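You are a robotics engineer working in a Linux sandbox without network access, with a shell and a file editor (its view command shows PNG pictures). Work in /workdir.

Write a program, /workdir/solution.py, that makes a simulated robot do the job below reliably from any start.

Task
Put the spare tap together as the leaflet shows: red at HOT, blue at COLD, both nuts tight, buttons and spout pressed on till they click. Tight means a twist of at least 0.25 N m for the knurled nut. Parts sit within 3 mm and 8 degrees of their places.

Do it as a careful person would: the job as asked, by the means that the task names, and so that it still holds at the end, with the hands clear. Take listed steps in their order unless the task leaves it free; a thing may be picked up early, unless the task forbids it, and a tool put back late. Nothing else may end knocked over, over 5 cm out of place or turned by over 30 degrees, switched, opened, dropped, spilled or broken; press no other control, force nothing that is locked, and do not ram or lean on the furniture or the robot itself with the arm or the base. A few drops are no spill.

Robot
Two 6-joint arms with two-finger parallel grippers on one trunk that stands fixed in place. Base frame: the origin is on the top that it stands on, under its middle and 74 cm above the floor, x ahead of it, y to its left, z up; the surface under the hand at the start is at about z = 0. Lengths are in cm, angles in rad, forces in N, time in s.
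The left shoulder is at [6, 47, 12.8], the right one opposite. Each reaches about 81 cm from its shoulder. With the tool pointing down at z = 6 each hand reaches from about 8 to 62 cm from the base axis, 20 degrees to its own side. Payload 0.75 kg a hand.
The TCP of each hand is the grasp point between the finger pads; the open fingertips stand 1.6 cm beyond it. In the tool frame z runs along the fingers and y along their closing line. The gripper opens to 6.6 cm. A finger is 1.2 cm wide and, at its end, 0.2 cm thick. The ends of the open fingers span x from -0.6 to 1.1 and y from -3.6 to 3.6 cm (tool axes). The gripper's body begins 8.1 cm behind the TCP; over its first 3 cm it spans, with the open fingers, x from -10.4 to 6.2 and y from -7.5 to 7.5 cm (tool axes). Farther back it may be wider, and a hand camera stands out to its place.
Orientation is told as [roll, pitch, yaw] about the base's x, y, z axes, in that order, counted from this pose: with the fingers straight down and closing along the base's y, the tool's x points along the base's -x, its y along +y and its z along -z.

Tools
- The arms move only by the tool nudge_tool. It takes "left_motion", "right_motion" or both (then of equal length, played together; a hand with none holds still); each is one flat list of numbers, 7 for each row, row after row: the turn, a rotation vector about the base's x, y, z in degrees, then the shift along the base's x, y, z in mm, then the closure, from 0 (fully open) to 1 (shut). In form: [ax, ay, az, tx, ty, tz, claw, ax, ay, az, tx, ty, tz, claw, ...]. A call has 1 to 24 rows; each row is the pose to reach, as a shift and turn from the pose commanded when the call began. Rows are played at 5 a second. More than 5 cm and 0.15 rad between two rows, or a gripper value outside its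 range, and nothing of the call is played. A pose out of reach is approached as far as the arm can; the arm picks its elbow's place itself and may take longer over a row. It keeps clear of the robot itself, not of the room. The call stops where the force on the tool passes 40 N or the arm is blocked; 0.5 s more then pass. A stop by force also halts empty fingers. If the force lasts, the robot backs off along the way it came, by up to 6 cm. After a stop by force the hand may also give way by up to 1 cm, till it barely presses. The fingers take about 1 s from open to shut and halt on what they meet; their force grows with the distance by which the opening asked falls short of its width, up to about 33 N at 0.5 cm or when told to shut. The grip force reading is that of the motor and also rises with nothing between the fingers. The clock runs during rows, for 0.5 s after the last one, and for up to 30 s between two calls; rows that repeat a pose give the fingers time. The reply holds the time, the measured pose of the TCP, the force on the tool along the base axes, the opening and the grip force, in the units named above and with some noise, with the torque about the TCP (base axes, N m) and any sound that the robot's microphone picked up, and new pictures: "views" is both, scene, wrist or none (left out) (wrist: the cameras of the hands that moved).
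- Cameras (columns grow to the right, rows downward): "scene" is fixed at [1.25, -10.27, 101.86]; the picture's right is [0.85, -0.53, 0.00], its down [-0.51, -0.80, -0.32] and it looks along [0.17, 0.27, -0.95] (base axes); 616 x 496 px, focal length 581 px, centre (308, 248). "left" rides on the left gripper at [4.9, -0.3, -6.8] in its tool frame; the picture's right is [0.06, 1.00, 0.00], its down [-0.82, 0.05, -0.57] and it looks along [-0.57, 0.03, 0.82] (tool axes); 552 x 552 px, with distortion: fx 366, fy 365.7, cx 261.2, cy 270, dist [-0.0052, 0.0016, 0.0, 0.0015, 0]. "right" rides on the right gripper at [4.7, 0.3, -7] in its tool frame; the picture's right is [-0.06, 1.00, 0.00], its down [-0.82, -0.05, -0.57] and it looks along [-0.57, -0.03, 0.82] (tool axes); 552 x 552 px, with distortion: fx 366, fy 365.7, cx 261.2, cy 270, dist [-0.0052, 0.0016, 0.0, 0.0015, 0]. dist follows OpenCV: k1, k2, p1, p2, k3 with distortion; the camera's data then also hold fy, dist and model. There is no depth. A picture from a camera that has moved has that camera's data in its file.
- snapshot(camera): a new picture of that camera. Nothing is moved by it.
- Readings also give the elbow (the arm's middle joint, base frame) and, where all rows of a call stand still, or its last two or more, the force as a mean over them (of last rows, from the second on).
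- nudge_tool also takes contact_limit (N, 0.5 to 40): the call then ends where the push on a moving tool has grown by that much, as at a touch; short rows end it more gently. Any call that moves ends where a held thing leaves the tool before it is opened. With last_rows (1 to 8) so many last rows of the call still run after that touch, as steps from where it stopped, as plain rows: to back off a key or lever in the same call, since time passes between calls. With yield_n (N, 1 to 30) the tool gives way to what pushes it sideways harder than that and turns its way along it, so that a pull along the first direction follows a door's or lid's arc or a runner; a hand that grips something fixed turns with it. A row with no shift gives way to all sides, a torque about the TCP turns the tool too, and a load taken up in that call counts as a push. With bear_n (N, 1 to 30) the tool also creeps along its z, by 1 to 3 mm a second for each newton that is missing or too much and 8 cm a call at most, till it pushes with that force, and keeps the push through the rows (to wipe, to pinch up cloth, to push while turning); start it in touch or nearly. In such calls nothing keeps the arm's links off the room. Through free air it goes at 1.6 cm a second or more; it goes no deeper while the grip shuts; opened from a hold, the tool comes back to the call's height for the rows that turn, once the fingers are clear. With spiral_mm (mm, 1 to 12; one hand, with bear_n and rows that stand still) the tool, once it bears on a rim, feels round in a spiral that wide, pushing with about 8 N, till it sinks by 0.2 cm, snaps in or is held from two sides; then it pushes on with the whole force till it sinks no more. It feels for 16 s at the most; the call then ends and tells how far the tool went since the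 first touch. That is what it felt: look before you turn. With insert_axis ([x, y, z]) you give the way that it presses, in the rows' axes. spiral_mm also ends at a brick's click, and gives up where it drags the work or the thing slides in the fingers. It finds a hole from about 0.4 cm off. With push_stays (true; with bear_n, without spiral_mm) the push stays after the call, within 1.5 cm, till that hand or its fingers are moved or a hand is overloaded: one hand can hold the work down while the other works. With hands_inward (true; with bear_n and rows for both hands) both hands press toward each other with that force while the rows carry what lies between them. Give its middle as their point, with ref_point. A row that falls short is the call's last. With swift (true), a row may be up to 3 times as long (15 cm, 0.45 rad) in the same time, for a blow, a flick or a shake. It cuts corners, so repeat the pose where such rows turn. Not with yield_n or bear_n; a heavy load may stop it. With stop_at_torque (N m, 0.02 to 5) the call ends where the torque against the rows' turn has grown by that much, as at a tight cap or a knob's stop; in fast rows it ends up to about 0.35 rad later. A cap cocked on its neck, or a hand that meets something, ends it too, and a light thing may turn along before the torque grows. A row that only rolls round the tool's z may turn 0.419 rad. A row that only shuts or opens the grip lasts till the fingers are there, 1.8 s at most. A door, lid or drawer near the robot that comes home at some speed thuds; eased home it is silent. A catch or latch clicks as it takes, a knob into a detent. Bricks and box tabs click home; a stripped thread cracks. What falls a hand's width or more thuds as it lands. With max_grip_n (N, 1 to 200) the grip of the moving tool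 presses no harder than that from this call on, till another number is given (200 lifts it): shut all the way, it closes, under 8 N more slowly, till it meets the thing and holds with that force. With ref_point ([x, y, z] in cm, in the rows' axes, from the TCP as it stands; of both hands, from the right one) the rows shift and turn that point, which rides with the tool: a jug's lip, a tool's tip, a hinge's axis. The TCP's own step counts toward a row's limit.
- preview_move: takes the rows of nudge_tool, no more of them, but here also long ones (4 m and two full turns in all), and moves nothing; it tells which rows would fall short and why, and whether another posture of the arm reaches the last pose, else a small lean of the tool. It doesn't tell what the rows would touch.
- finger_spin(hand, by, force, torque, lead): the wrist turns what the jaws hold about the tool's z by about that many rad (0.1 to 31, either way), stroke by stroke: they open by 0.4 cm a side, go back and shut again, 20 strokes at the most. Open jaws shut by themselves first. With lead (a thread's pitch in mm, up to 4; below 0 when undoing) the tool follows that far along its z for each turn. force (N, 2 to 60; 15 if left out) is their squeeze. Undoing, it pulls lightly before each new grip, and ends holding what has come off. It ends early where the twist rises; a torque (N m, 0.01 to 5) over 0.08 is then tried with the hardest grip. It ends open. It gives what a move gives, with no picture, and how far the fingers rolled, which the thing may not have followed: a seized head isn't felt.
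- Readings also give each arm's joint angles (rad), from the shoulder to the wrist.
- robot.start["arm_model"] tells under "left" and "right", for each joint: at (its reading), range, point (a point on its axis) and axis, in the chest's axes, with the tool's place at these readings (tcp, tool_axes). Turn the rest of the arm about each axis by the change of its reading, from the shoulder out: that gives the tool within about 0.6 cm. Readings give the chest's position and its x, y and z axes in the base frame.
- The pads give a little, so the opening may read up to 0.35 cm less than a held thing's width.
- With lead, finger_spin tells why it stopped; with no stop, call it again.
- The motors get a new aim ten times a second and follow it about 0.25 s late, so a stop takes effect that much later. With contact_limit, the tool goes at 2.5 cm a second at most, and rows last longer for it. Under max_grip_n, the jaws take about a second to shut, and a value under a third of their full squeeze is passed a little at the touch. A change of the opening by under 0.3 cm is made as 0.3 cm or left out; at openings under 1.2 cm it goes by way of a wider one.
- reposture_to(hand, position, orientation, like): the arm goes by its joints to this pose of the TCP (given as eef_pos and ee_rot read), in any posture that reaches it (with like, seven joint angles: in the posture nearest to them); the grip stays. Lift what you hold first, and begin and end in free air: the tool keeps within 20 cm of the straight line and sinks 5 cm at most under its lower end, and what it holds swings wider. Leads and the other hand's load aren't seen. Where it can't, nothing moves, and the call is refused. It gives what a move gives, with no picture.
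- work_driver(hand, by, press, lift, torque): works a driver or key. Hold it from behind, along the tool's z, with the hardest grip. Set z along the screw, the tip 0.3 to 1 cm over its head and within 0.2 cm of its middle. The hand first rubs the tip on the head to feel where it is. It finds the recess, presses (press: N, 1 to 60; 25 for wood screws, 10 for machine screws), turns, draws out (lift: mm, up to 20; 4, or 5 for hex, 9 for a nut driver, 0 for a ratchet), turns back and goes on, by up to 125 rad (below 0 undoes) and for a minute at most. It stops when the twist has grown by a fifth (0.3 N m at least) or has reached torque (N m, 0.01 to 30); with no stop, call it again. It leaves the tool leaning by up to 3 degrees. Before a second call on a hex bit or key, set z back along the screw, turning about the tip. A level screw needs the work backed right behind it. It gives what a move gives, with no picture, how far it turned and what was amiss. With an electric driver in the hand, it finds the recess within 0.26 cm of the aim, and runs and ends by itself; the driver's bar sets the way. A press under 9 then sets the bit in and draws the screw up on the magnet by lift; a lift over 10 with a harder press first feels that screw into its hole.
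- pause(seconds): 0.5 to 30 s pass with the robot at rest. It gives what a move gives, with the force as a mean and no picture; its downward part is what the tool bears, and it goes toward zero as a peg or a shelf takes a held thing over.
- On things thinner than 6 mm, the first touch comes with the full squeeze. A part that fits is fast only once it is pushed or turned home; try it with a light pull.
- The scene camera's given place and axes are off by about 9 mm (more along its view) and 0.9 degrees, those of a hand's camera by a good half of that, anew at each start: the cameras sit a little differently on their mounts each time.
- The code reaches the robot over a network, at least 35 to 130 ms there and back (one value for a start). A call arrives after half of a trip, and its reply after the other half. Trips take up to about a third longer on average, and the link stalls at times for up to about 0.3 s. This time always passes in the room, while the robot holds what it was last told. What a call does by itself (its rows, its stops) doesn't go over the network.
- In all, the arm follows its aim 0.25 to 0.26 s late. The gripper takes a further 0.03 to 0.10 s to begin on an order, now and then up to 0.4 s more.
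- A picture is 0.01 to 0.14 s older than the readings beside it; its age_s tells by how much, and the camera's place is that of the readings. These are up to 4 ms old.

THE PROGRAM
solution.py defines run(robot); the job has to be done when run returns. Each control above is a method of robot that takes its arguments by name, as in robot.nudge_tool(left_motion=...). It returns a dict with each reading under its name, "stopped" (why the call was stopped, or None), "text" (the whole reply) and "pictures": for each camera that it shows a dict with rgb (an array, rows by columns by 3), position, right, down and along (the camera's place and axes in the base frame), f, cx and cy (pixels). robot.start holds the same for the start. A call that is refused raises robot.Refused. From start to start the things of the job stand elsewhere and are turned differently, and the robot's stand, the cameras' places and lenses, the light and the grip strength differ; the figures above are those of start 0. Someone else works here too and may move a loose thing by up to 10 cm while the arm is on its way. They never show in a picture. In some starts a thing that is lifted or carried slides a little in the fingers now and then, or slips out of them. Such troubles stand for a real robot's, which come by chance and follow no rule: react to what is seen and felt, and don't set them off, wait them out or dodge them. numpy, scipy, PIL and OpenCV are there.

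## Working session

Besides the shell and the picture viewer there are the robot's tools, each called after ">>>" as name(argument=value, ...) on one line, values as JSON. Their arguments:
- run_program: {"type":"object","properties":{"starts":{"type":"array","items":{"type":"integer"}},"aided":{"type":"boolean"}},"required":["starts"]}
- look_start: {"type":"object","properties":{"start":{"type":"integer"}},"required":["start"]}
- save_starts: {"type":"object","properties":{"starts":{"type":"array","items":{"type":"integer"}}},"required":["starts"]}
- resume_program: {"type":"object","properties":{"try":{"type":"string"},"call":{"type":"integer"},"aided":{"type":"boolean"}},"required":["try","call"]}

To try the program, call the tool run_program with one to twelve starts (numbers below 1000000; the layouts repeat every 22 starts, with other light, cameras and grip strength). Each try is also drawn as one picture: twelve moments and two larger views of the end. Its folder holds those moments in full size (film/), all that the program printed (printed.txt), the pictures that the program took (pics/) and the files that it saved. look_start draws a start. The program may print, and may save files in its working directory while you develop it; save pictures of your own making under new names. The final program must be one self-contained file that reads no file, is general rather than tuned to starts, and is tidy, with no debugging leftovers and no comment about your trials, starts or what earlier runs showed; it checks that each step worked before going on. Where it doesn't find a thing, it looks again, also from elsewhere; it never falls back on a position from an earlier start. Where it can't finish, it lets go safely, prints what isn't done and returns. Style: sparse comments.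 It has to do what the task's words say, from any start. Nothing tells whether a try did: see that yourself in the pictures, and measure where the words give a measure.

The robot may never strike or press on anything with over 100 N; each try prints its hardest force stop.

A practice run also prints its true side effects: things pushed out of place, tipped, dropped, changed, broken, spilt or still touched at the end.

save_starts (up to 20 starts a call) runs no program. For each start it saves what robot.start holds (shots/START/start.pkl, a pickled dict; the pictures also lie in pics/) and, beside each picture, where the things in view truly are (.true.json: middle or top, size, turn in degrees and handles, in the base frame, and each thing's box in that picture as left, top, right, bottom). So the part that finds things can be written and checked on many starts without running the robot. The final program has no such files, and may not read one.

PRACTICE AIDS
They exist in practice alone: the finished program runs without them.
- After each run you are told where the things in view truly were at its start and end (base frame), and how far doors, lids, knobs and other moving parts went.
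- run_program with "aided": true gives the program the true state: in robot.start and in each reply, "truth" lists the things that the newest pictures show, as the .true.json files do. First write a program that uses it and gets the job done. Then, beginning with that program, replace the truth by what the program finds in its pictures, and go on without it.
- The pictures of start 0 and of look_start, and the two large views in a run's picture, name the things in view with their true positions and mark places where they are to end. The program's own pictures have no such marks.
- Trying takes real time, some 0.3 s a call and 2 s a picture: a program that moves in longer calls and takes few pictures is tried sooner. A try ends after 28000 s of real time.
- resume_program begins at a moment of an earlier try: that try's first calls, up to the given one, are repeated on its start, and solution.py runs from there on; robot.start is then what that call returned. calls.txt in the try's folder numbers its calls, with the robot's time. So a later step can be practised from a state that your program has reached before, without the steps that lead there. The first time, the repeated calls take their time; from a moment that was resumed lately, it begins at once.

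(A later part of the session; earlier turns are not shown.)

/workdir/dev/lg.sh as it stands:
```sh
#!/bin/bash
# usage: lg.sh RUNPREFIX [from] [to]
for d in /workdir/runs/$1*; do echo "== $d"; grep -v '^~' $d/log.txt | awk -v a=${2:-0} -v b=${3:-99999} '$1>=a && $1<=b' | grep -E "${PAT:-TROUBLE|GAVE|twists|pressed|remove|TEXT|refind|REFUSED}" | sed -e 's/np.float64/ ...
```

```bash
cd /workdir && ls && wc -l dev/src/*.py && PAT="TROUBLE|GAVE|pressed|TEXT" dev/lg.sh 020 | cut -c1-220 | head -120
```

```text
dev
pics
runs
shots
solution.py
start0
   205 dev/src/a_geom.py
   134 dev/src/b_models.py
   290 dev/src/c_view.py
    60 dev/src/d_kin.py
   282 dev/src/e_arm.py
   290 dev/src/f_world.py
   195 dev/src/g_motion.py
   141 dev/src/h_plan.py
   447 dev/src/i_job.py
  2044 total
== /workdir/runs/020_start53
 118 TROUBLE the nut is not where it was
 193 TEXT nudge_tool ['stopped in row 21 (left hand): the torque grew by the amount asked; ']
 301 TEXT nudge_tool ['stopped in row 9 (left hand): the torque grew by the amount asked; ']
 308 TEXT nudge_tool ['stopped in row 9 (left hand): the held thing left the tool; ']
 308 TROUBLE the arm was stopped
 340 TEXT nudge_tool ['stopped in row 7 (left hand): the torque grew by the amount asked; ']
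 374 TEXT nudge_tool ['stopped in row 3 (left hand): the torque grew by the amount asked; ']
 595 TEXT nudge_tool ['heard: snap']
 630 TEXT nudge_tool ['heard: snap']
 724 TEXT nudge_tool ['stopped in row 6 (right hand): the arm was blocked; ']
 724 TROUBLE the arm was stopped
 727 TEXT nudge_tool ['stopped in row 6 (right hand): the arm was blocked; ']
 727 TROUBLE the arm was stopped
 821 TEXT nudge_tool ['heard: snap']
 821 pressed spout left -0.10 [ 4.5 3.6 20.9] 1
== /workdir/runs/020_start66
 183 TEXT nudge_tool ['stopped in row 13 (left hand): the torque grew by the amount asked; ']
 204 TEXT nudge_tool ['stopped in row 8 (left hand): the torque grew by the amount asked; ']
 212 TEXT nudge_tool ['stopped in row 3 (left hand): the torque grew by the amount asked; ']
 236 TEXT nudge_tool ['stopped in row 16 (left hand): the torque grew by the amount asked; ']
 243 TEXT nudge_tool ['stopped in row 21 (left hand): the held thing left the tool; ']
 243 TROUBLE the arm was stopped
 260 TEXT nudge_tool ['stopped in row 16 (left hand): the force on the tool passed its limit at 45 N ; ']
 260 TROUBLE the arm was stopped
 271 TEXT nudge_tool ['stopped in row 15 (left hand): the force on the tool passed its limit at 46 N ; ']
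 271 TROUBLE the arm was stopped
 281 TEXT nudge_tool ['stopped in row 2 (left hand): the torque grew by the amount asked; ']
 383 TEXT nudge_tool ['stopped in row 20 (right hand): the torque grew by the amount asked; ']
 601 TEXT nudge_tool ['heard: snap']
 650 TEXT nudge_tool ['heard: snap']
 650 pressed blue button left -0.15 [0.3 3. 7.6] 1
 825 TEXT nudge_tool ['heard: snap']
 825 pressed spout left -0.04 [-0.7 7.1 18.3] 1
== /workdir/runs/020_start67
 209 TEXT nudge_tool ['stopped in row 20 (left hand): the torque grew by the amount asked; ']
 304 TEXT nudge_tool ['stopped in row 16 (right hand): the torque grew by the amount asked; ']
 338 TEXT nudge_tool ['stopped in row 21 (right hand): the torque grew by the amount asked; ']
 513 TROUBLE the handle is not where it was
 611 TEXT nudge_tool ['heard: snap']
 644 TEXT nudge_tool ['heard: snap']
 782 TEXT nudge_tool ['heard: snap']
 782 pressed spout left -0.10 [ 8.5 -11.2 24.2] 1
== /workdir/runs/020_start68
 194 TEXT nudge_tool ['stopped in row 3 (right hand): the held thing left the tool; ']
 194 TROUBLE the arm was stopped
 211 TEXT nudge_tool ['stopped in row 10 (right hand): the torque grew by the amount asked; ']
 218 TEXT nudge_tool ['right hand out of reach, approached as far as the arm can: row 7 (row 7: the arm is stretched; short by 0.2 cm and 0.122 rad)']
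 218 TROUBLE the arm was stopped
 237 TEXT nudge_tool ['stopped in row 21 (right hand): the force on the tool passed its limit at 54 N ; ']
 237 TROUBLE the arm was stopped
 239 TEXT nudge_tool ['right hand out of reach, approached as far as the arm can: row 4 (row 4: the arm is stretched; short by 0.9 cm and 0.0 rad)']
 240 TEXT nudge_tool ['right hand out of reach, approached as far as the arm can: row 8 (row 8: the arm is stretched; short by 0.4 cm and 0.122 rad)']
 240 TROUBLE the arm was stopped
 257 TEXT nudge_tool ['stopped in row 3 (right hand): the torque grew by the amount asked; ']
 262 TEXT nudge_tool ['stopped in row 2 (right hand): the held thing left the tool; ']
 262 TROUBLE the arm was stopped
 279 TEXT nudge_tool ['stopped in row 17 (right hand): the force on the tool passed its limit at 42 N ; ']
 279 TROUBLE the arm was stopped
 295 TEXT nudge_tool ['stopped in row 18 (right hand): the force on the tool passed its limit at 51 N ; ']
 295 TROUBLE the arm was stopped
 312 TEXT nudge_tool ['stopped in row 14 (right hand): the held thing left the tool; ']
 312 TROUBLE the arm was stopped
 313 GAVE UP the arm was stopped
Stopped because the arm was stopped. Not done: nut at HOT, nut at COLD, cover at HOT, cover at COLD, handle at HOT, handle at COLD, red button at HOT, blue button at COLD, flange, spout
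== /workdir/runs/020_start69
 53 TROUBLE the fingers did not get round the red cartridge
 288 TEXT nudge_tool ['stopped in row 20 (left hand): the torque grew by the amount asked; ']
 389 TEXT nudge_tool ['stopped in row 23 (right hand): the torque grew by the amount asked; ']
 653 TEXT nudge_tool ['heard: snap']
 724 TEXT nudge_tool ['heard: snap']
 959 TEXT nudge_tool ['heard: snap']
 959 pressed spout left -0.05 [ 6.7 9.9 27.1] 1
== /workdir/runs/020_start70
 178 TEXT nudge_tool ['stopped in row 6 (left hand): the torque grew by the amount asked; ']
 206 TEXT nudge_tool ['stopped in row 24 (left hand): the torque grew by the amount asked; ']
 280 TEXT nudge_tool ['stopped in row 14 (right hand): the torque grew by the amount asked; ']
 320 TEXT nudge_tool ['stopped in row 5 (right hand): the torque grew by the amount asked; ']
 574 TEXT nudge_tool ['heard: snap']
 614 TEXT nudge_tool ['heard: snap']
 782 TEXT nudge_tool ['heard: snap']
 782 pressed spout left -0.05 [ 5.7 7.2 20.8] 1
== /workdir/runs/020_start71
 321 TEXT nudge_tool ['stopped in row 6 (right hand): the torque grew by the amount asked; ']
 561 TEXT nudge_tool ['heard: snap']
 596 TEXT nudge_tool ['heard: snap']
 818 TEXT nudge_tool ['heard: snap']
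 818 pressed spout left -0.10 [ 4.3 -0.4 20.5] 1
== /workdir/runs/020_start72
 202 TEXT nudge_tool ['stopped in row 21 (left hand): the torque grew by the amount asked; ']
 269 TEXT nudge_tool ['stopped in row 15 (right hand): the torque grew by the amount asked; ']
 316 TEXT nudge_tool ['stopped in row 21 (right hand): the torque grew by the amount asked; ']
 547 TEXT nudge_tool ['heard: snap']
 577 TEXT nudge_tool ['heard: snap']
 704 TEXT nudge_tool ['heard: snap']
 704 pressed spout left -0.05 [ 7.3 -8.3 16.3] 1
== /workdir/runs/020_start73
 150 TEXT nudge_tool ['stopped in row 17 (left hand): the torque grew by the amount asked; ']
 180 TEXT nudge_tool ['stopped in row 20 (left hand): the torque grew by the amount asked; ']
 288 TEXT nudge_tool ['stopped in row 22 (right hand): the torque grew by the amount asked; ']
 516 TEXT nudge_tool ['heard: snap']
 560 TEXT nudge_tool ['heard: snap']
 608 TROUBLE the spout is not where it was
 702 TEXT nudge_tool ['heard: snap']
 702 pressed spout left -0.05 [ 6.6 7.2 30.7] 1
== /workdir/runs/020_start74
 202 TEXT nudge_tool ['stopped in row 23 (right hand): the torque grew by the amount asked; ']
 306 TEXT nudge_tool ['stopped in row 20 (right hand): the torque grew by the amount asked; ']
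 601 TEXT nudge_tool ['heard: snap']
 636 TEXT nudge_tool ['heard: snap']
 654 TROUBLE the fingers did not get round the flange
 758 TEXT nudge_tool ['heard: snap']
 758 pressed spout left -0.09 [ 7.4 7.1 18.1] 1
== /workdir/runs/020_start75
 221 TEXT nudge_tool ['stopped in row 20 (left hand): the torque grew by the amount asked; ']
 319 TEXT nudge_tool ['stopped in row 10 (left hand): the torque grew by the amount asked; ']
 326 TEXT nudge_tool ['stopped in row 8 (left hand): the held thing left the tool; ']
 326 TROUBLE the arm was stopped
 352 TEXT nudge_tool ['stopped in row 6 (left hand): the torque grew by the amount asked; ']
 359 TEXT nudge_tool ['stopped in row 10 (left hand): the held thing left the tool; ']
```

```bash
cd /workdir && cat dev/src/i_job.py
```

```text
# ---------------------------------------------------------------- handling

class Handler(Mover):
    """Takes parts up and puts them down."""

    def __init__(self, robot):
        super().__init__(robot)
        self.shunned = []

    def loose(self, *kinds):
        return [t for t in self.world.things if t.kind in kinds and t.parent is None]

    @staticmethod
    def slip(held, scale=1.0):
        """How a part may sit differently between the fingers than it is thought to."""
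        A = adjoint(inv(held) @ pose(PINCH))
        return A @ spread([0.08 * scale, 0.03 * scale ** 0.5, 0.08 * scale], [0.7 * scale ** 0.5, 2.0 * scale, 0.7 * scale ** 0.5]) @ A.T

    def lose(self, thing):
        self.world.doubts.append(thing.middle())
        self.world.remove(thing)

    def still_there(self, thing, arm, O):
        """Look at a part that is about to be taken. Returns it, as it may have been found anew."""
        view = self.look(arm)
        for found in self.loose(thing.kind):
            unchecked = found is thing and found.kind is SPOUT and found.visible < 0.6 and found.bare < 0.2
            if (found.seen_in is view or unchecked) and norm(found.middle() - apply(O, thing.model.centre)) < 0.7:
                poses = thing.kind.variants(found.pose())
                moved = [np.abs(apply(V, thing.model.corners) - apply(O, thing.model.corners)).max() for V in poses]
                if min(moved) < 0.9:
                    if np.argmin(moved):
                        found.attach(None, poses[np.argmin(moved)], found.play())
                    return found
        if thing in self.world.things and thing.seen_in is not view:
            self.shunned.append((arm, O @ arm.grip.T))
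            self.lose(thing)
        raise Trouble("the " + thing.kind.name + " is not where it was")

    def pick(self, thing, arm, grip):
        O, arm.grip = thing.pose(), grip
        arm.claw = 1 - max(grip.opening, 4.5) / FULL_GAP
        above = [arm.eased(backed(O @ grip.T, d)) for d in (9, 7.5, 6, 4.5)]
        self.travel(arm, next((T for T in above if arm.slack(T) > 0), above[-1]))
        thing = self.still_there(thing, arm, O)
        arm.claw = 1 - grip.opening / FULL_GAP
        near = apply(inv(grip.T), thing.model.corners)
        top = near[norm(near[:, :2], axis=1) < 4, 2].min()
        arm.glide(arm.eased(backed(thing.pose() @ grip.T, np.clip(2.2 - top, 2.0, 4.5))))
        thing = self.still_there(thing, arm, O)
        T = thing.pose() @ grip.T
        if Planner(self, thing).strain(arm, T, grip) == np.inf:
            raise Trouble("there is no room to take the " + thing.kind.name)
        arm.settle(arm.eased(backed(T, np.clip(2.0 - top, 1.8, 4.3))), side=0.1, height=0.4, degrees=1.2, tries=5)
        arm.glide(backed(T, 0.35), 1.0)
        miss = arm.settle(T, side=0.06, height=0.08, degrees=1.0, tries=6)
        note("pick", thing.kind.name, arm.hand, untwist(inv(T) @ arm.pose()) * [10, 10, 10, 57, 57, 57], arm.force)  #D
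        if miss > 0.3:
            self.shunned.append((arm, T))
            raise Trouble("the fingers did not get round the " + thing.kind.name)
        seen = inv(arm.pose()) @ thing.pose()
        arm.set_gap(0, rows=7)
        note("gap", arm.gap, arm.reply[arm.hand + "_finger_force"])  #D
        if abs(arm.gap - grip.width + 0.1) > 0.4:
            self.shunned.append((arm, T))
            raise Trouble("the " + thing.kind.name + " was not gripped")
        held = inv(grip.T)
        held[[0, 2], 3] = seen[[0, 2], 3]
        thing.attach(arm, arm.pose() @ held, self.slip(held))
        arm.held, arm.held_well = thing, True
        self.lift(arm)
        if thing.kind is SPOUT:
            arm.held_well = self.look_holding(arm) and norm(apply(thing.local @ grip.T, PINCH) - PINCH) < 0.45

    def lift(self, arm):
        """Raise a part off the table, first drawing it out from under whatever hangs over it."""
        T, obstacles = arm.pose(), self.world.obstacles()
        cloud = apply(T, self.cloud(arm))
        wanted = min(clearance(cloud, obstacles), 0.5) - 0.15
        steps = [far * rot(EZ * rad(yaw))[:, 0] for far in (0, 1, 2, 3, 4.5) for yaw in range(0, 360 if far else 1, 30)]
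        for step in steps:
            way = [*np.linspace(0, step, 4), *np.linspace(step, step + 4.5 * EZ, 7)]
            if arm.slack(shifted(T, step)) > -0.02 and all(clearance(cloud + d, obstacles) > wanted for d in way):
                if step.any():
                    note("drawn out", step)  #D
                    arm.glide(shifted(T, 1.15 * step + 0.2 * EZ), 0.7)
                break
        arm.glide(arm.eased(shifted(arm.pose(), 2.5 * EZ)), 1.0)
        up = arm.eased(shifted(arm.pose(), 2 * EZ))
        arm.glide(up if arm.slack(up) > 0 else backed(arm.pose(), 2))

    def check_hold(self, arm):
        thing = arm.held
        if thing and arm.gap < 0.25:
            arm.held = None
            self.lose(thing)
            raise Trouble("the " + thing.kind.name + " slipped out")

    def refind_held(self, arm, view, before):
        """Try the places to which a part may have swung about the fingertips or slid down between them."""
        thing, others, down = arm.held, self.world.bodies(arm, [arm.held]), -arm.pose()[2, :3]

        def tried(local, scale, reaches):
            found = fit(view, thing.model, inv(arm.mount) @ local, self.slip(local, scale), others, reaches, lifted=True)
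            move = arm.mount @ found.T @ inv(before)
            slide = apply(move, PINCH) - PINCH
            unlikely = (angle(move, np.eye(4)) / 170) ** 2 + min(0.5 * norm(slide - max(slide @ down, 0) * down), 0.25)
            return found.quality * found.amount * (1 - unlikely), found

        plain, unmoved = max((tried(local, 0.7, (5, 3)) for local in (before, thing.local)), key=lambda f: f[0])
        slides = [drop * down + aside * EX for aside in (0, -0.6, 0.6) for drop in (0, 0.7, 1.4)] + [-0.6 * down]
        starts = [pose(PINCH + slide) @ turn(EY, swing) @ pose(-PINCH) @ before @ turn(EZ, yaw)
                  for swing in range(-90, 91, 15) for slide in (slides if abs(swing) < 35 else slides[:3])
                  for yaw in ((0, 90) if thing.kind in CARTRIDGES else (0,))]
        merit, found = max((tried(local, 5, (24, 12, 6, 4)) for local in starts), key=lambda f: f[0])
        note("refind", "best %.0f q %.2f plain %.0f q %.2f" % (merit, found.quality, plain, unmoved.quality))  #D
        found, doubt = (found, 2.0) if merit > 1.12 * plain + 5 else (unmoved, 0.5)
        thing.seen_in = None
        if found.quality > (0.4 if found is unmoved else 0.55) and found.amount > 8:
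            thing.attach(arm, arm.camera() @ found.T, self.slip(arm.mount @ found.T, doubt))
            self.world.absorb(thing, arm, found)
            thing.seen_in, thing.quality = view, found.quality

    def look_holding(self, arm):
        """Update where the held part sits between the fingers. False if it cannot be made out."""
        self.check_hold(arm)
        thing, before = arm.held, arm.held.local
        self.world.kalman.loosen(thing.slot, self.slip(before, 0.45))
        view = self.look(arm, False)
        self.check_hold(arm)
        if thing.seen_in is not view or thing.quality < 0.77:
            self.refind_held(arm, view, before)
        note("held", thing.seen_in is view, untwist(pose(-PINCH) @ thing.local @ arm.grip.T @ pose(PINCH)) * [10, 10, 10, 57, 57, 57], arm.gap, "q %.2f" % thing.quality)  #D
        return thing.seen_in is view

    def tool_for(self, arm, O):
        return O @ inv(arm.held.local)

    def check_room(self, arm, O, rise=1.5):
        planner = Planner(self, arm.held)
        if planner.strain(arm, self.tool_for(arm, O), planner.as_held(arm), rise, 0.1) == np.inf:
            raise Trouble("the " + arm.held.kind.name + " has moved in the fingers")

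    def release(self, arm, parent, O, cov):
        arm.relax()
        thing, arm.held = arm.held, None
        thing.attach(parent, O, cov)
        arm.set_gap(arm.grip.opening)

    def withdraw(self, arm, by=4.5):
        arm.glide(arm.eased(backed(arm.pose(), 1.5)), 1.0)
        for T in (arm.eased(backed(arm.pose(), d)) for d in (by, by - 1.5, by - 3)):
            if arm.slack(T) > 0:
                return arm.glide(T)

    def set_down(self, arm, O):
        thing = arm.held
        above = [arm.eased(shifted(self.tool_for(arm, O), h * EZ)) for h in (4, 3, 2, 1.5)]
        self.travel(arm, next((T for T in above if arm.slack(T) > 0), above[-1]))
        seen = self.look_holding(arm)
        self.check_room(arm, O)
        if seen:
            arm.glide(shifted(self.tool_for(arm, O), 0.6 * EZ))
            arm.settle(shifted(self.tool_for(arm, O), 0.4 * EZ), side=0.3, degrees=1.0, tries=3)
        O = shifted(O, (thing.pose() - O)[:3, 3] * [1, 1, 0])
        arm.lower(self.tool_for(arm, O), 3, 0.3, 0.25)
        self.check_hold(arm)
        self.release(arm, None, O, spread([0.2, 0.2, 0.02], [0.3, 0.3, 3], O) + thing.play() * (thing.kind is SPOUT))
        self.withdraw(arm)
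        self.look(arm)

    def recover(self):
        """Get the hands into free air after something went wrong."""
        for arm in self.arms:
            with suppress(Trouble):
                self.check_hold(arm)
            if arm not in self.parked:
                with suppress(Trouble):
                    if arm.held is None and arm.claw > 0.9 and arm.gap > 0.3:
                        arm.set_gap(arm.gap + 1.0)
                    T, cloud, obstacles = arm.pose(), self.cloud(arm), self.world.obstacles()
                    ways = [shifted(T, d * EZ) if arm.held else backed(T, d) for d in np.arange(0, 12, 1.5)]
                    ways = ways[:1] + [W for W in map(arm.eased, ways[1:]) if arm.slack(W) > min(arm.slack(T), 0) - 0.02]
                    best = np.argmax([round(3 * min(self.room(arm, arm.solve(W), cloud, obstacles), 2.3)) for W in ways])
                    if best:
                        arm.glide(ways[best], 1.0)

    def persist(self, attempts, action, *arguments):
        """Try something till it works. Raises the last trouble if it never does."""
        for left in reversed(range(attempts)):
            try:
                return action(*arguments)
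            except Trouble as trouble:
                note("TROUBLE", trouble)  #D
                self.recover()
                if not left:
                    raise

    def stand_clear(self, arm):
        if arm.held:
            self.set_down(arm, Planner(self, arm.held).carry(arm, None)[0])
        self.park(arm)


# --------------------------------------------------------------------- job

NUT_HOME, TIGHT = 5.0, 0.25
NUDGES = [(0, 0), (0, 0), (0.08, 0), (-0.08, 0), (0, 0.08), (0, -0.08)]


class Job(Handler):
    def __init__(self, robot):
        super().__init__(robot)
        self.placed = {}

    def home_of(self, kind, side):
        across = 90 if kind in CARTRIDGES else 0
        return self.deck.pose() @ standing(0, side * SEAT_SPACING, across, LEVEL[kind])

    def looming(self, goal):
        """Loose parts that stand higher than the deck close to a place on it."""
        def distance_to(thing):
            points = apply(thing.pose(), thing.model.skin) - goal[:3, 3] * [1, 1, 0]
            return norm(points[points[:, 2] > DECK_TOP + 2.5, :2], axis=1).min(initial=np.inf)
        return [t for t in self.loose(*LEVEL) if distance_to(t) < 7]

    def next_move(self, thing, goal):
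        """The part to move next, this one or one that is in its way, and the plan for it."""
        beside = [t for t in self.loose(*LEVEL) if norm(t.middle() - thing.middle()) < t.model.radius + thing.model.radius + 3]
        beside.sort(key=lambda t: norm(t.middle() - thing.middle()))
        for part in [t for t in self.looming(goal) if t is not thing] + [thing] + beside[1:]:
            plan = Planner(self, part, self.shunned).plan(goal if part is thing else self.home_of(part.kind, 0), part is not thing)
            if plan:
                return part, plan
        self.world.doubts.append(thing.middle())
        self.look_at(thing.middle(), yaw=self.random.uniform(-180, 180))
        raise Trouble("no grip was found for the " + thing.kind.name)

    def bring(self, kind, side):
        """Get a part into a hand that can put it in its place. Returns the arm and the part's pose at home."""
        for _ in range(7):
            goal = self.home_of(kind, side)
            arm = next((a for a in self.arms if a.held), None)
            if arm:
                end, last = Planner(self, arm.held).carry(arm, goal if arm.held.kind is kind and arm.held_well else None)
            else:
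                if not self.search(lambda: self.loose(kind)):
                    raise Trouble("the " + kind.name + " was not found")
                thing = min(self.loose(kind), key=lambda t: norm(t.middle() - goal[:3, 3]))
                thing, (arm, grip, end, last) = self.next_move(thing, goal)
                self.pick(thing, arm, grip)
                if not arm.held_well:
                    continue
            if last:
                return arm, inv(self.deck.pose()) @ end
            self.set_down(arm, end)
        raise Trouble("the " + kind.name + " could not be brought into reach")

    def insert(self, arm, home, side):
        thing = arm.held
        kind, rise = thing.kind, ENTRY[thing.kind] - LEVEL[thing.kind]

        def tool(height, nudge=(0, 0)):
            return self.tool_for(arm, self.deck.pose() @ home @ pose((*nudge, height)))

        def miss():
            return inv(self.deck.pose() @ home) @ thing.pose()

        def watch():
            arm.held_well = self.look_holding(arm)
            if not arm.held_well:
                raise Trouble("the " + kind.name + " cannot be made out between the fingers")
            self.check_room(arm, self.deck.pose() @ home, rise)

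        aside = unit(tool(0)[:3, 0] * [1, 1, 0])
        options = [shifted(tool(rise + h), aside * d) for h, d in ((3, 4), (2, 3), (3, 0), (2, 0))]
        cloud, obstacles = self.cloud(arm), self.world.obstacles()
        self.travel(arm, next((T for T in options if arm.slack(T) > 0 and self.room(arm, arm.solve(T), cloud, obstacles) > 1.5),
                              tool(rise + 1.2)))
        watch()
        arm.glide(tool(rise + 1.2))
        above, clicks = rise, arm.clicks
        for nudge in NUDGES:
            arm.glide(tool(above + 0.5, nudge), 1.0)
            watch()
            arm.settle(tool(above + 0.3, nudge), thing.local[:3, 3], side=0.035, height=0.15, degrees=0.6, tries=9)
            note("entry", kind.name, untwist(miss()) * [10, 10, 10, 57, 57, 57])  #D
            arm.lower(tool(0, nudge), 7 if kind is NUT else 10, 2.0)
            note("lowered", kind.name, untwist(miss()) * [10, 10, 10, 57, 57, 57], arm.force)  #D
            seen = self.look_holding(arm)
            beside, height = norm(miss()[:2, 3]), miss()[2, 3]
            if seen and -0.45 < height < SEATED.get(kind, 0.27) and beside < 0.4 and tilt(miss()) < 7:
                break
            above = np.clip(height + 0.2, 0.5, rise) if seen and beside < 0.4 and tilt(miss()) < 7 else rise
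            arm.glide(shifted(arm.pose(), max(above + 0.3 - height, 0.3) * EZ), 1.0)
        else:
            arm.held_well = False
            raise Trouble("the " + kind.name + " does not go on")
        thing.clicked = arm.clicks > clicks
        self.placed[kind, side] = thing
        self.release(arm, self.deck, self.deck.pose() @ home @ pose(height * EZ * (kind in SEATED)), spread([0.05, 0.05, 0.05], 1.0))
        self.withdraw(arm, 7)
        self.look(arm)
        note("placed", kind.name, thing.seen_in is self.last_view, untwist(inv(home) @ thing.local) * [10, 10, 10, 57, 57, 57])  #D

    def stance(self, thing, point, tip, leans, gap, cost):
        """The best arm and tool pose that bring a tip of the tool to a point from above."""
        planner, grip, options = Planner(self, thing), Grip((0, 0, 0), gap, 0, 0, 0, 0), []
        for arm, lean in itertools.product(self.arms, leans):
            axis = unit(np.cross(point - arm.chain.shoulder, EZ))
            for yaw in range(0, 360, 10):
                T = pose(point) @ turn(axis, lean) @ turn(EZ, yaw) @ pose(R=DOWN) @ pose(-np.array(tip))
                options.append((cost(arm, T) + 0.6 * lean + (arm in self.parked), arm, T))
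        least, best = np.inf, None
        for price, arm, T in sorted(options, key=lambda o: o[0]):
            if price < least and price + planner.strain(arm, T, grip) < least:
                least, best = price + planner.strain(arm, T, grip), (arm, T)
        if best is None:
            raise Trouble("the " + thing.kind.name + " is out of reach")
        return best

    def wring(self, arm):
        """Turn on in small steps till the twist is well over what makes a nut tight. Returns the twist borne."""
        twists = [0.0]
        while len(twists) < (20 if max(twists) > 0.14 else 6) and arm.aim[5] < arm.chain.high[5] - 0.04:
            arm.play([arm.aim + [0, 0, 0, 0, 0, 0.025]] * 2)
            twists.append(arm.twist)
            if min(twists[-2:]) > 1.6 * TIGHT:
                break
        note("twists", twists, arm.gap)  #D
        return max(map(min, zip(twists, twists[1:])), default=0.0)

    def stroke(self, arm):
        """Turn the gripped nut as far as the wrist goes. Returns the most twist that it bore, if it met a stop."""
        gripped, T = arm.q, arm.pose()
        while arm.q[5] < arm.chain.high[5] - 0.3:
            spin = min(arm.chain.high[5] - 0.15, arm.q[5] + 2.8)
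            goal = arm.solve(shifted(T, -0.03 * (spin - gripped[5]) * EZ))
            goal[[0, 3, 5]] = arm.q[0], arm.q[3], spin
            try:
                arm.follow([goal], stop_at_torque=0.17)
                stopped = arm.twist > 0.17
            except Trouble:
                if "torque" not in str(arm.reply["stopped"]):
                    raise
                arm.relax()
                stopped = True
            note("turned", "%.2f" % arm.q[5], arm.twist, (inv(self.deck.pose()) @ arm.pose())[:3, 3], arm.force, arm.gap)  #D
            if stopped:
                borne = self.wring(arm)
                if borne > 0.17:
                    return borne
        return 0.0

    def tighten(self, nut, side):
        point, tip = apply(self.deck.pose(), (0, side * SEAT_SPACING, 5.95)), np.array([0.05, 0, PINCH[2]])
        arm, T = self.stance(nut, point, tip, (0, 1.5, 3, 4.5, 6, 8), 5.4, lambda a, T: 3 * abs(a.solve(T)[5] + 2.75))
        T = inv(self.deck.pose()) @ T
        arm.claw = 1 - 5.4 / FULL_GAP
        self.travel(arm, backed(self.deck.pose() @ T, 5.5))
        self.look(arm, False)
        arm.glide(backed(self.deck.pose() @ T, 0.4))
        firm = 0
        for count in range(9):
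            goal = shifted(self.deck.pose() @ T, -0.1 * min(count, 3) * EZ)
            arm.settle(goal, tip, side=0.06, height=0.1, degrees=1.5, tries=9)
            arm.set_gap(0, rows=7)
            note("nut grip", arm.gap, (inv(self.deck.pose()) @ arm.pose())[:3, 3])  #D
            if abs(arm.gap - 3.9) > 0.3:
                raise Trouble("the nut was not gripped")
            twist = self.stroke(arm)
            if twist:
                arm.play([arm.aim - [0, 0, 0, 0, 0, 0.02]])
            arm.set_gap(5.4)
            firm += (twist > 1.15 * TIGHT) + (twist > 1.4 * TIGHT)
            if firm > 1:
                break
            arm.follow([arm.solve(goal)])
        else:
            raise Trouble("the nut does not get tight")
        nut.attach(self.deck, self.deck.pose() @ standing(0, side * SEAT_SPACING, 0, NUT_HOME), spread(0.03, 0.3))
        self.withdraw(arm, 7)

    def press(self, thing):
        """Push a part home with the closed fingertips."""
        top, tip = thing.model.pieces[thing.kind is SPOUT][5][:, 2].max(), np.array([0.35, 0, 1.6])
        arm, T = self.stance(thing, apply(thing.pose(), top * EZ), tip, (0, 6, 12, 20, 30, 40), 0, lambda a, T: 0)
        T, clicks = inv(self.deck.pose()) @ T, arm.clicks
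        arm.claw = 0.4
        self.travel(arm, shifted(self.deck.pose() @ T, 2.5 * EZ))
        self.look(arm, False)
        arm.set_gap(0, rows=6)
        arm.glide(shifted(self.deck.pose() @ T, 0.7 * EZ))
        arm.settle(shifted(self.deck.pose() @ T, 0.5 * EZ), tip, side=0.1, height=0.2, degrees=2, tries=3)
        left = arm.lower(self.deck.pose() @ T, 30, 5.0, 0.3)
        note("pressed", thing.kind.name, "left %.2f" % left, arm.force, arm.clicks - clicks)  #D
        thing.clicked = arm.clicks > clicks
        arm.relax()
        arm.glide(shifted(arm.pose(), 2.5 * EZ), 1.0)
        if not thing.clicked:
            raise Trouble("the " + thing.kind.name + " did not click")

    def fit_part(self, kind, side):
        if (kind, side) not in self.placed:
            self.insert(*self.bring(kind, side), side)
        thing = self.placed[kind, side]
        if kind is NUT:
            self.tighten(thing, side)
        elif kind in (*BUTTONS, SPOUT) and not thing.clicked:
            self.press(thing)
        thing.fixed = True

    def survey(self):
        self.find_deck()
        self.search(lambda: all(len(self.world.find(kind)) >= kind.count for kind in ON_TABLE))


HOT, COLD, MIDDLE = 1, -1, 0
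STEPS = [(RED_CARTRIDGE, HOT), (BLUE_CARTRIDGE, COLD), (NUT, HOT), (NUT, COLD), (COVER, HOT), (COVER, COLD),
         (HANDLE, HOT), (HANDLE, COLD), (RED_BUTTON, HOT), (BLUE_BUTTON, COLD), (FLANGE, MIDDLE), (SPOUT, MIDDLE)]


def run(robot):
    robot = Recorder(robot)  #D
    job, todo = Job(robot), list(STEPS)
    resumed, first = restore(robot)  #D
    if resumed: job, todo = resumed, todo[first:]; job.survey = lambda: job.__dict__.pop("survey"); job.__dict__.setdefault("hot_on_left", 1)  #D
    try:
        job.persist(3, job.survey)
        while todo:
            checkpoint(job, 12 - len(todo))  #D
            if 12 - len(todo) >= int(open("/workdir/dev/N").read()): break  #D
            kind, end = todo[0]
            job.persist(8, job.fit_part, kind, end if job.hot_on_left >= 0 else -end)
            todo.pop(0)
    except Trouble as trouble:
        note("GAVE UP", trouble)  #D
        where = {HOT: " at HOT", COLD: " at COLD", MIDDLE: ""}
        print(f"Stopped because {trouble}. Not done:", ", ".join(kind.name + where[end] for kind, end in todo))
    for arm in sorted(job.arms, key=lambda a: a in job.parked):
        try:
            job.persist(3, job.stand_clear, arm)
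        except Trouble as trouble:
            print(f"The {arm.hand} hand is not clear: {trouble}.")
    note("cpu", _time.process_time())  #D
```

```bash
cd /workdir && cat dev/src/e_arm.py dev/src/d_kin.py
```

```text
class Filter:
    """Extended Kalman filter over the errors of the arms and the poses of the things."""

    def __init__(self):
        self.P, self.nodes = np.zeros((0, 0)), []

    def add(self, node, cov):
        node.slot = np.arange(len(cov)) + len(self.P)
        self.P = block_diag(self.P, cov)
        self.nodes.append(node)

    def remove(self, node):
        self.P = np.delete(np.delete(self.P, node.slot, 0), node.slot, 1)
        self.nodes.remove(node)
        for other in self.nodes:
            other.slot = other.slot - len(node.slot) * (other.slot[0] > node.slot[0])

    def loosen(self, slot, cov, keep=1.0):
        self.P[slot, :] *= keep
        self.P[:, slot] *= keep
        self.P[np.ix_(slot, slot)] += cov

    def rows(self, node, J):
        out = np.zeros((6, len(self.P)))
        out[:, node.slot] = J
        return out

    def correct(self, J, info, gradient):
        PJ = self.P @ J.T
        K = PJ @ np.linalg.inv(np.eye(6) + info @ J @ PJ)
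        step = K @ gradient
        self.P -= K @ info @ PJ.T
        self.P = (self.P + self.P.T) / 2
        for node in self.nodes:
            node.amend(step[node.slot])


# --------------------------------------------------------------------- arm

class Trouble(Exception):
    """A step did not go as planned and may be tried again."""


class Arm:
    """One arm: where its tool truly is, and how to get it somewhere despite the friction in its joints.

    The errors are six joint offsets, the sag of two joints, a shift of the base, a twist of the tool,
    and a small twist that holds only near the present posture.
    """

    DRIFT = spread(0.04, 0.13)
    JITTER = np.array([1.0, 2.0, 1.5, 1.0, 1.3, 1.3]) * 1e-3
    LAG = np.array([[3, 47, 15, 2, 4, 3], [-4, 4, -1, -2, -5, -3]]) * 1e-3  # behind the aim, moving down and up in angle

    def __init__(self, robot, hand, kalman):
        self.robot, self.hand, self.kalman = robot, hand, kalman
        self.chain = Chain(robot.start, hand)
        self.error = np.zeros(23)
        kalman.add(self, block_diag(np.diag(np.r_[[0.04] * 6, 0.01, 0.01, [0.35] * 3] ** 2), spread(0.05, 0.3), self.DRIFT))
        self.lag, self.bias, self.way = self.LAG.copy(), np.zeros(6), np.zeros(6, int)
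        self.q = self.mount = self.balance = self.held = None
        self.read(robot.start)
        self.aim, self.synced = self.q, False
        self.claw, self.clicks = 0.0, 0
        self.home = self.chain.joints(pose((23, 50 * self.chain.side, 26), DOWN))

    def read(self, reply):
        hand = self.hand
        self.reply = reply
        self.told = pose(reply[hand + "_eef_pos"], Rotation.from_euler("xyz", reply[hand + "_ee_rot"]).as_matrix() @ DOWN)
        q = self.chain.joints(self.told)
        if self.q is not None:
            keep = np.exp(-norm((q - self.q) * [4, 4, 3, 2, 2, 1]))
            self.kalman.loosen(self.slot[17:], (1 - keep ** 2) * self.DRIFT, keep)
            self.error[17:] *= keep
        self.q, self.gap = q, reply[hand + "_finger_gap"]
        self.force = np.array(reply.get(hand + "_mean force", reply[hand + "_force"]), float)
        self.twist = reply[hand + "_moment"][2]
        return reply

    def loads(self, q):
        upper, fore = np.sin(q[1] + self.chain.crank), np.sin(q[1] + q[2])
        return 0.6 * (upper + fore), fore

    def offsets(self, q):
        return self.error[:6] + np.r_[0, self.error[6:8] * self.loads(q), 0, 0, 0]

    def pose(self, q=None):
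        q = self.q if q is None else q
        return shifted(self.chain.tool(q + self.offsets(q)), self.error[8:11]) @ twist(self.error[11:17] + self.error[17:])

    def solve(self, T):
        q = self.chain.joints(shifted(T @ inv(twist(self.error[11:17] + self.error[17:])), -self.error[8:11]))
        return q - self.offsets(q - self.error[:6])

    def own_room(self, T):
        """How far the hand keeps from this arm's own turret."""
        points = apply(T, OPEN_HAND) - self.chain.shoulder
        return (norm(points[:, :2], axis=1) + np.maximum(points[:, 2] - 4.2, 0)).min() - 10.5

    def slack(self, T):
        """How far the nearest joint stays from its limit, in rad; below 0 where the pose is out of reach."""
        q, chain = self.solve(T), self.chain
        bend = min(q[2], q[2] + self.offsets(q)[2]) - chain.crank
        return min((q - chain.low).min() - 0.04, (chain.high - q).min() - 0.04, bend - 0.2, q[4] - 0.35,
                   0.06 * (self.own_room(T) - 1.7))

    def eased(self, T):
        """The pose T, leaning outward about the fingertips as far as it takes to bring it within reach."""
        tip = apply(T, PINCH)
        axis = unit(np.cross(tip - self.chain.shoulder, EZ))
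        leaned = (pose(tip) @ turn(axis, lean) @ pose(-tip) @ T for lean in (0, 1.5, 3, 5, 8))
        return next((W for W in leaned if self.slack(W) > 0.03), T)

    def camera(self):
        return self.pose() @ self.mount

    def jacobian(self):
        own, J = adjoint(pose(R=self.pose()[:3, :3].T)), self.chain.jacobian(self.q)
        return self.kalman.rows(self, np.c_[own @ J, own @ J[:, 1:3] * self.loads(self.q), own[:, :3], np.eye(6), np.eye(6)])

    def amend(self, step):
        self.error += step

    def load_scale(self, q):
        return np.array([1, 0.1 + 0.95 * max(self.loads(q)[0], 0.1), 1, 1, 1, 1])

    def aim_for(self, q, way):
        """The aim that brings each joint to q when it comes that way, or leaves it at rest where the way is 0."""
        share = (way + 1) / 2
        return q - self.bias - (self.lag[0] * (1 - share) + self.lag[1] * share) * self.load_scale(q)

    def learn(self, moved):
        """Take in how far these joints truly lag. After a stop it is the aim itself that is in doubt."""
        surplus = moved * (self.aim_for(self.q, self.way) - self.aim)
        if self.synced:
            self.bias = np.clip(self.bias + 0.45 * surplus, -0.03, 0.03)
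            self.lag[(self.way > 0).astype(int), range(6)] += 0.15 * surplus
            self.lag = np.clip(self.lag, self.LAG - 0.006, self.LAG + 0.006)
        else:
            self.aim = self.aim + 0.7 * surplus

    def call(self, control, **arguments):
        try:
            reply = self.read(getattr(self.robot, control)(**arguments))
        except self.robot.Refused:
            raise Trouble("a move was refused")
        self.clicks += "snap" in reply["text"] or "click" in reply["text"]
        if reply["stopped"] or "out of reach" in reply["text"]:
            self.aim, self.synced = self.q, False
            raise Trouble("the arm was stopped")

    def play(self, aims, views="none", **options):
        """Run rows through these joint aims."""
        for first in range(0, len(aims), 24):
            part, origin, rows = aims[first:first + 24], self.chain.tool(self.aim), []
            for aim in part:
                T = self.chain.tool(aim)
                rows += [*np.degrees(rotvec(T @ inv(origin))), *(10 * (T - origin)[:3, 3]), self.claw]
            self.call("nudge_tool", **{self.hand + "_motion": [float(v) for v in rows]}, views=views, **options)
            self.aim = part[-1]

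    def steps(self, a, b, pace):
        poses = [self.chain.tool(a + (b - a) * s) for s in np.linspace(0, 1, 5)]
        rows = 4 * max(max(distance(A, B) / pace, angle(A, B) / 7.5) for A, B in zip(poses, poses[1:]))
        return list(np.linspace(a, b, int(np.ceil(max(rows, 0.1))) + 1)[1:])

    def follow(self, path, pace=3.5, **options):
        """Go through these joint angles, aiming past each by what the friction holds back."""
        aims, q, run = [self.aim], self.q, np.zeros(6)
        self.bias = self.bias * (0.5 if norm(path[-1] - q) > 0.5 else 1)
        for goal in path:
            moving = np.abs(goal - q) > 0.002
            way = np.where(moving, np.sign(goal - q), self.way).astype(int)
            turning, self.way = way != self.way, way
            taken_up = aims[-1] + 0.85 * turning * (self.aim_for(q, way) - aims[-1])
            for aim in [taken_up] * int(turning.any()) + [np.where(moving, self.aim_for(goal, way), aims[-1])]:
                aims += self.steps(aims[-1], np.clip(aim, self.chain.low + 0.01, self.chain.high - 0.01), pace)
            run = run * ~turning + moving * np.abs(goal - q)
            q = np.where(moving, goal, q)
        self.play(aims[1:] + aims[-1:], **options)
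        self.learn(run > 0.015)

    def relax(self):
        """Aim where the joints stand, so that the tool pushes nowhere."""
        self.way, self.bias = np.zeros(6, int), np.zeros(6)
        self.play(self.steps(self.aim, self.aim_for(self.q, self.way), 2.0))

    def glide(self, T, pace=2.0, **options):
        """Move the tool along a straight line."""
        start = self.pose()
        count = int(max(distance(start, T) / 2, angle(start, T) / 7)) + 1
        self.follow([self.solve(blend(start, T, (k + 1) / count)) for k in range(count)], pace, **options)

    def sync(self):
        """Rows count from the commanded pose; this makes it known again. Only for free air."""
        self.way = np.array([0, -1, -1, 0, 0, 0])
        aim = self.aim_for(self.q, self.way)
        T = self.chain.tool(aim)
        self.call("reposture_to", hand=self.hand, position=[float(v) for v in T[:3, 3]],
                  orientation=[float(v) for v in Rotation.from_matrix(T[:3, :3] @ DOWN).as_euler("xyz")],
                  like=self.reply[self.hand + "_joint angles"])
        self.aim, self.synced = aim, True

    def adjust(self, T, point, tolerance):
        """One correction toward T, made with those joints whose sticking does least harm. False if none helps."""
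        now = self.pose()
        at = apply(now, point)
        miss = np.r_[apply(T, point) - at, rotvec(T @ inv(now))] / tolerance
        J = self.chain.jacobian(self.q)
        J[:3] += np.cross(J[3:].T, at - now[:3, 3]).T
        J /= tolerance[:, None]
        best, best_step = miss @ miss - 0.5, None
        for used in map(np.array, itertools.product((False, True), repeat=6)):
            A, step = J[:, used], np.zeros(6)
            step[used] = np.linalg.solve(A.T @ A + 100 * np.eye(used.sum()), A.T @ miss)
            turning = np.sign(step) != self.way
            jitter = used * (self.JITTER + turning * 0.1 * (self.lag[0] - self.lag[1]))
            cost = ((miss - J @ step) ** 2).sum() + 0.5 * ((J * jitter) ** 2).sum()
            if cost < best:
                best, best_step = cost, step
        if best_step is None:
            return False
        before = self.q  #D
        used = best_step != 0
        self.way = way = np.where(used, np.sign(best_step), self.way).astype(int)
        least = np.maximum(0.3 * np.abs(best_step), 0.0007)
        aim = self.aim + used * way * np.maximum((self.aim_for(self.q + best_step, way) - self.aim) * way, least)
        self.play(self.steps(self.aim, aim, 1.0) + [aim])
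        note(self.hand, "adjust", miss * tolerance * [10, 10, 10, 57, 57, 57], "want", best_step * 1e3, "got", (self.q - before) * 1e3, "lag", (self.q - self.aim) * 1e3, self.force, level=2)  #D
        self.learn(used)
        return True

    def settle(self, T, point=PINCH, side=0.05, height=0.15, degrees=0.7, tries=6):
        """Bring a point of the tool to where it is at T. Returns how far off it stays."""
        tolerance = np.r_[side, side, height, [rad(degrees)] * 3]
        for _ in range(tries):
            if not self.adjust(T, point, tolerance):
                break
        return norm(apply(T, point) - apply(self.pose(), point))

    def lower(self, T, push, beyond=0.0, step=0.4):
        """Go down to T and a little beyond, till the push has grown by so much or it clicks. Returns the height still left."""
        start = self.pose()
        depth, change = start[2, 3] - T[2, 3], self.solve(shifted(T, -beyond * EZ)) - self.q
        moving = np.abs(change) > 0.004
        moving[1] = True
        change[1] = max(change[1], 1e-3)
        resting = self.aim_for(self.q, np.zeros(6))
        free = self.force[2] if self.way[1] > 0 else 5.0
        self.way = (np.sign(change) * moving).astype(int)
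        gone, clicks = 0.0, self.clicks
        while gone < depth + beyond - 0.01:
            pushing = self.force[2] - free > 3
            gone = min(gone + (0.25 if pushing else step), depth + beyond)
            goal = shifted(blend(start, T, np.clip(gone / max(depth, 0.01), 0, 1)), -EZ * max(gone - depth, 0))
            aim = np.where(moving, self.aim_for(self.solve(goal), self.way), resting)
            self.play(self.steps(self.aim, aim, 0.6) + [aim])
            note(self.hand, "lower %.2f of %.2f" % (gone, depth), (self.pose() - T)[:3, 3], "F", self.force, "gap", self.gap, level=2)  #D
            if self.force[2] - free > push or self.clicks > clicks:
                break
        return self.pose()[2, 3] - T[2, 3]

    def set_gap(self, gap, rows=4, **options):
        self.claw = float(np.clip(1 - gap / FULL_GAP, 0, 1))
        self.play([self.aim] * rows, **options)

    def picture(self):
        self.play([self.aim], views="wrist")
        picture = self.reply["pictures"].get(self.hand) or self.robot.snapshot(camera=self.hand)["pictures"][self.hand]
        self.balance = table_colour(picture["rgb"], self.balance)
        view = View(picture, self.balance)
        if self.mount is None:
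            told, model = inv(view.told) @ self.told, finger_model(self.gap, -2.5)
            fits = [fit(view, model, told, spread([0.42, 0.3, 0.52], 0.3), reaches=(25, 12, 5, 3), start=told @ pose((x, y, 0)))
                    for x in (-0.5, 0, 0.5) for y in (-0.4, 0, 0.4)]
            self.mount = inv(max(fits, key=lambda f: f.quality).T)
            note(self.hand, "mount", untwist(told @ self.mount), max(f.quality for f in fits))  #D
        view.blocked = view.mask(finger_model(self.gap), inv(self.mount), 3).astype(np.float32)
        return view


# -------------------------------------------------------------- kinematics

DOWN = np.diag([-1.0, 1, -1])


class Chain:
    """One arm's links, from the robot's own arm model. Joints: waist, shoulder, elbow, roll, wrist, spin."""

    def __init__(self, start, hand):
        model, used = start["arm_model"][hand], [0, 1, 3, 4, 5, 6]
        chest = pose(start["chest position"], np.array(start["chest axes"]).T)
        point = apply(chest, np.array(model["point"])[used])
        self.shoulder = point[1]
        self.upper, self.fore = norm(point[2] - point[1]), norm(point[4] - point[2])
        self.hand = norm(apply(chest, model["tcp"]) - point[4])
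        self.side = 1 if hand == "left" else -1
        rise = np.arcsin((point[2, 2] - point[1, 2]) / self.upper)
        if (point[2] - point[1])[:2] @ (point[4] - point[1])[:2] < 0:
            rise = np.pi - rise
        self.crank = np.pi / 2 - rise - model["at"][1]
        limits = np.array(model["range"])[used]
        self.low, self.high = limits[:, 0], limits[:, 1]

    def frames(self, q):
        """Tool pose, and a point and the axis of each joint."""
        A = rot(EZ * q[0])
        B = A @ rot(EY * (q[1] + self.crank - np.pi / 2))
        C = A @ rot(EY * (q[1] + q[2] - np.pi / 2))
        D = C @ rot(EX * q[3])
        E = D @ rot(EY * q[4])
        elbow = self.shoulder + B[:, 0] * self.upper
        wrist = elbow + C[:, 0] * self.fore
        R = E @ rot(EX * q[5]) @ np.array([[0, 0, 1.0], [0, 1, 0], [-1, 0, 0]])
        points = np.array([self.shoulder, self.shoulder, elbow, wrist, wrist, wrist])
        return pose(wrist + E[:, 0] * self.hand, R), points, np.array([EZ, A[:, 1], A[:, 1], C[:, 0], D[:, 1], E[:, 0]])

    def tool(self, q):
        return self.frames(q)[0]

    def jacobian(self, q):
        """Shift and turn of the TCP, in base axes, for each joint."""
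        T, points, axes = self.frames(q)
        return np.vstack([np.cross(axes, T[:3, 3] - points).T, axes.T])

    def stretch(self, T):
        return norm(T[:3, 3] - T[:3, 2] * self.hand - self.shoulder)

    def joints(self, T):
        w = T[:3, 3] - T[:3, 2] * self.hand - self.shoulder
        a, b = self.upper, self.fore
        d = np.clip(norm(w), 5, a + b - 1e-3)
        waist = np.arctan2(w[1], w[0])
        rise = np.arctan2(w[2], np.hypot(w[0], w[1])) + np.arccos((a * a + d * d - b * b) / (2 * a * d))
        bend = np.pi - np.arccos((a * a + b * b - d * d) / (2 * a * b))
        M = (rot(EZ * waist) @ rot(EY * (bend - rise))).T @ T[:3, :3]
        wrist, roll = np.arccos(np.clip(M[0, 2], -1, 1)), np.arctan2(M[1, 2], -M[2, 2])
        N = (rot(EX * roll) @ rot(EY * wrist)).T @ M
        return np.array([waist, np.pi / 2 - rise - self.crank, bend + self.crank, roll, wrist, np.arctan2(N[2, 1], N[1, 1])])
```

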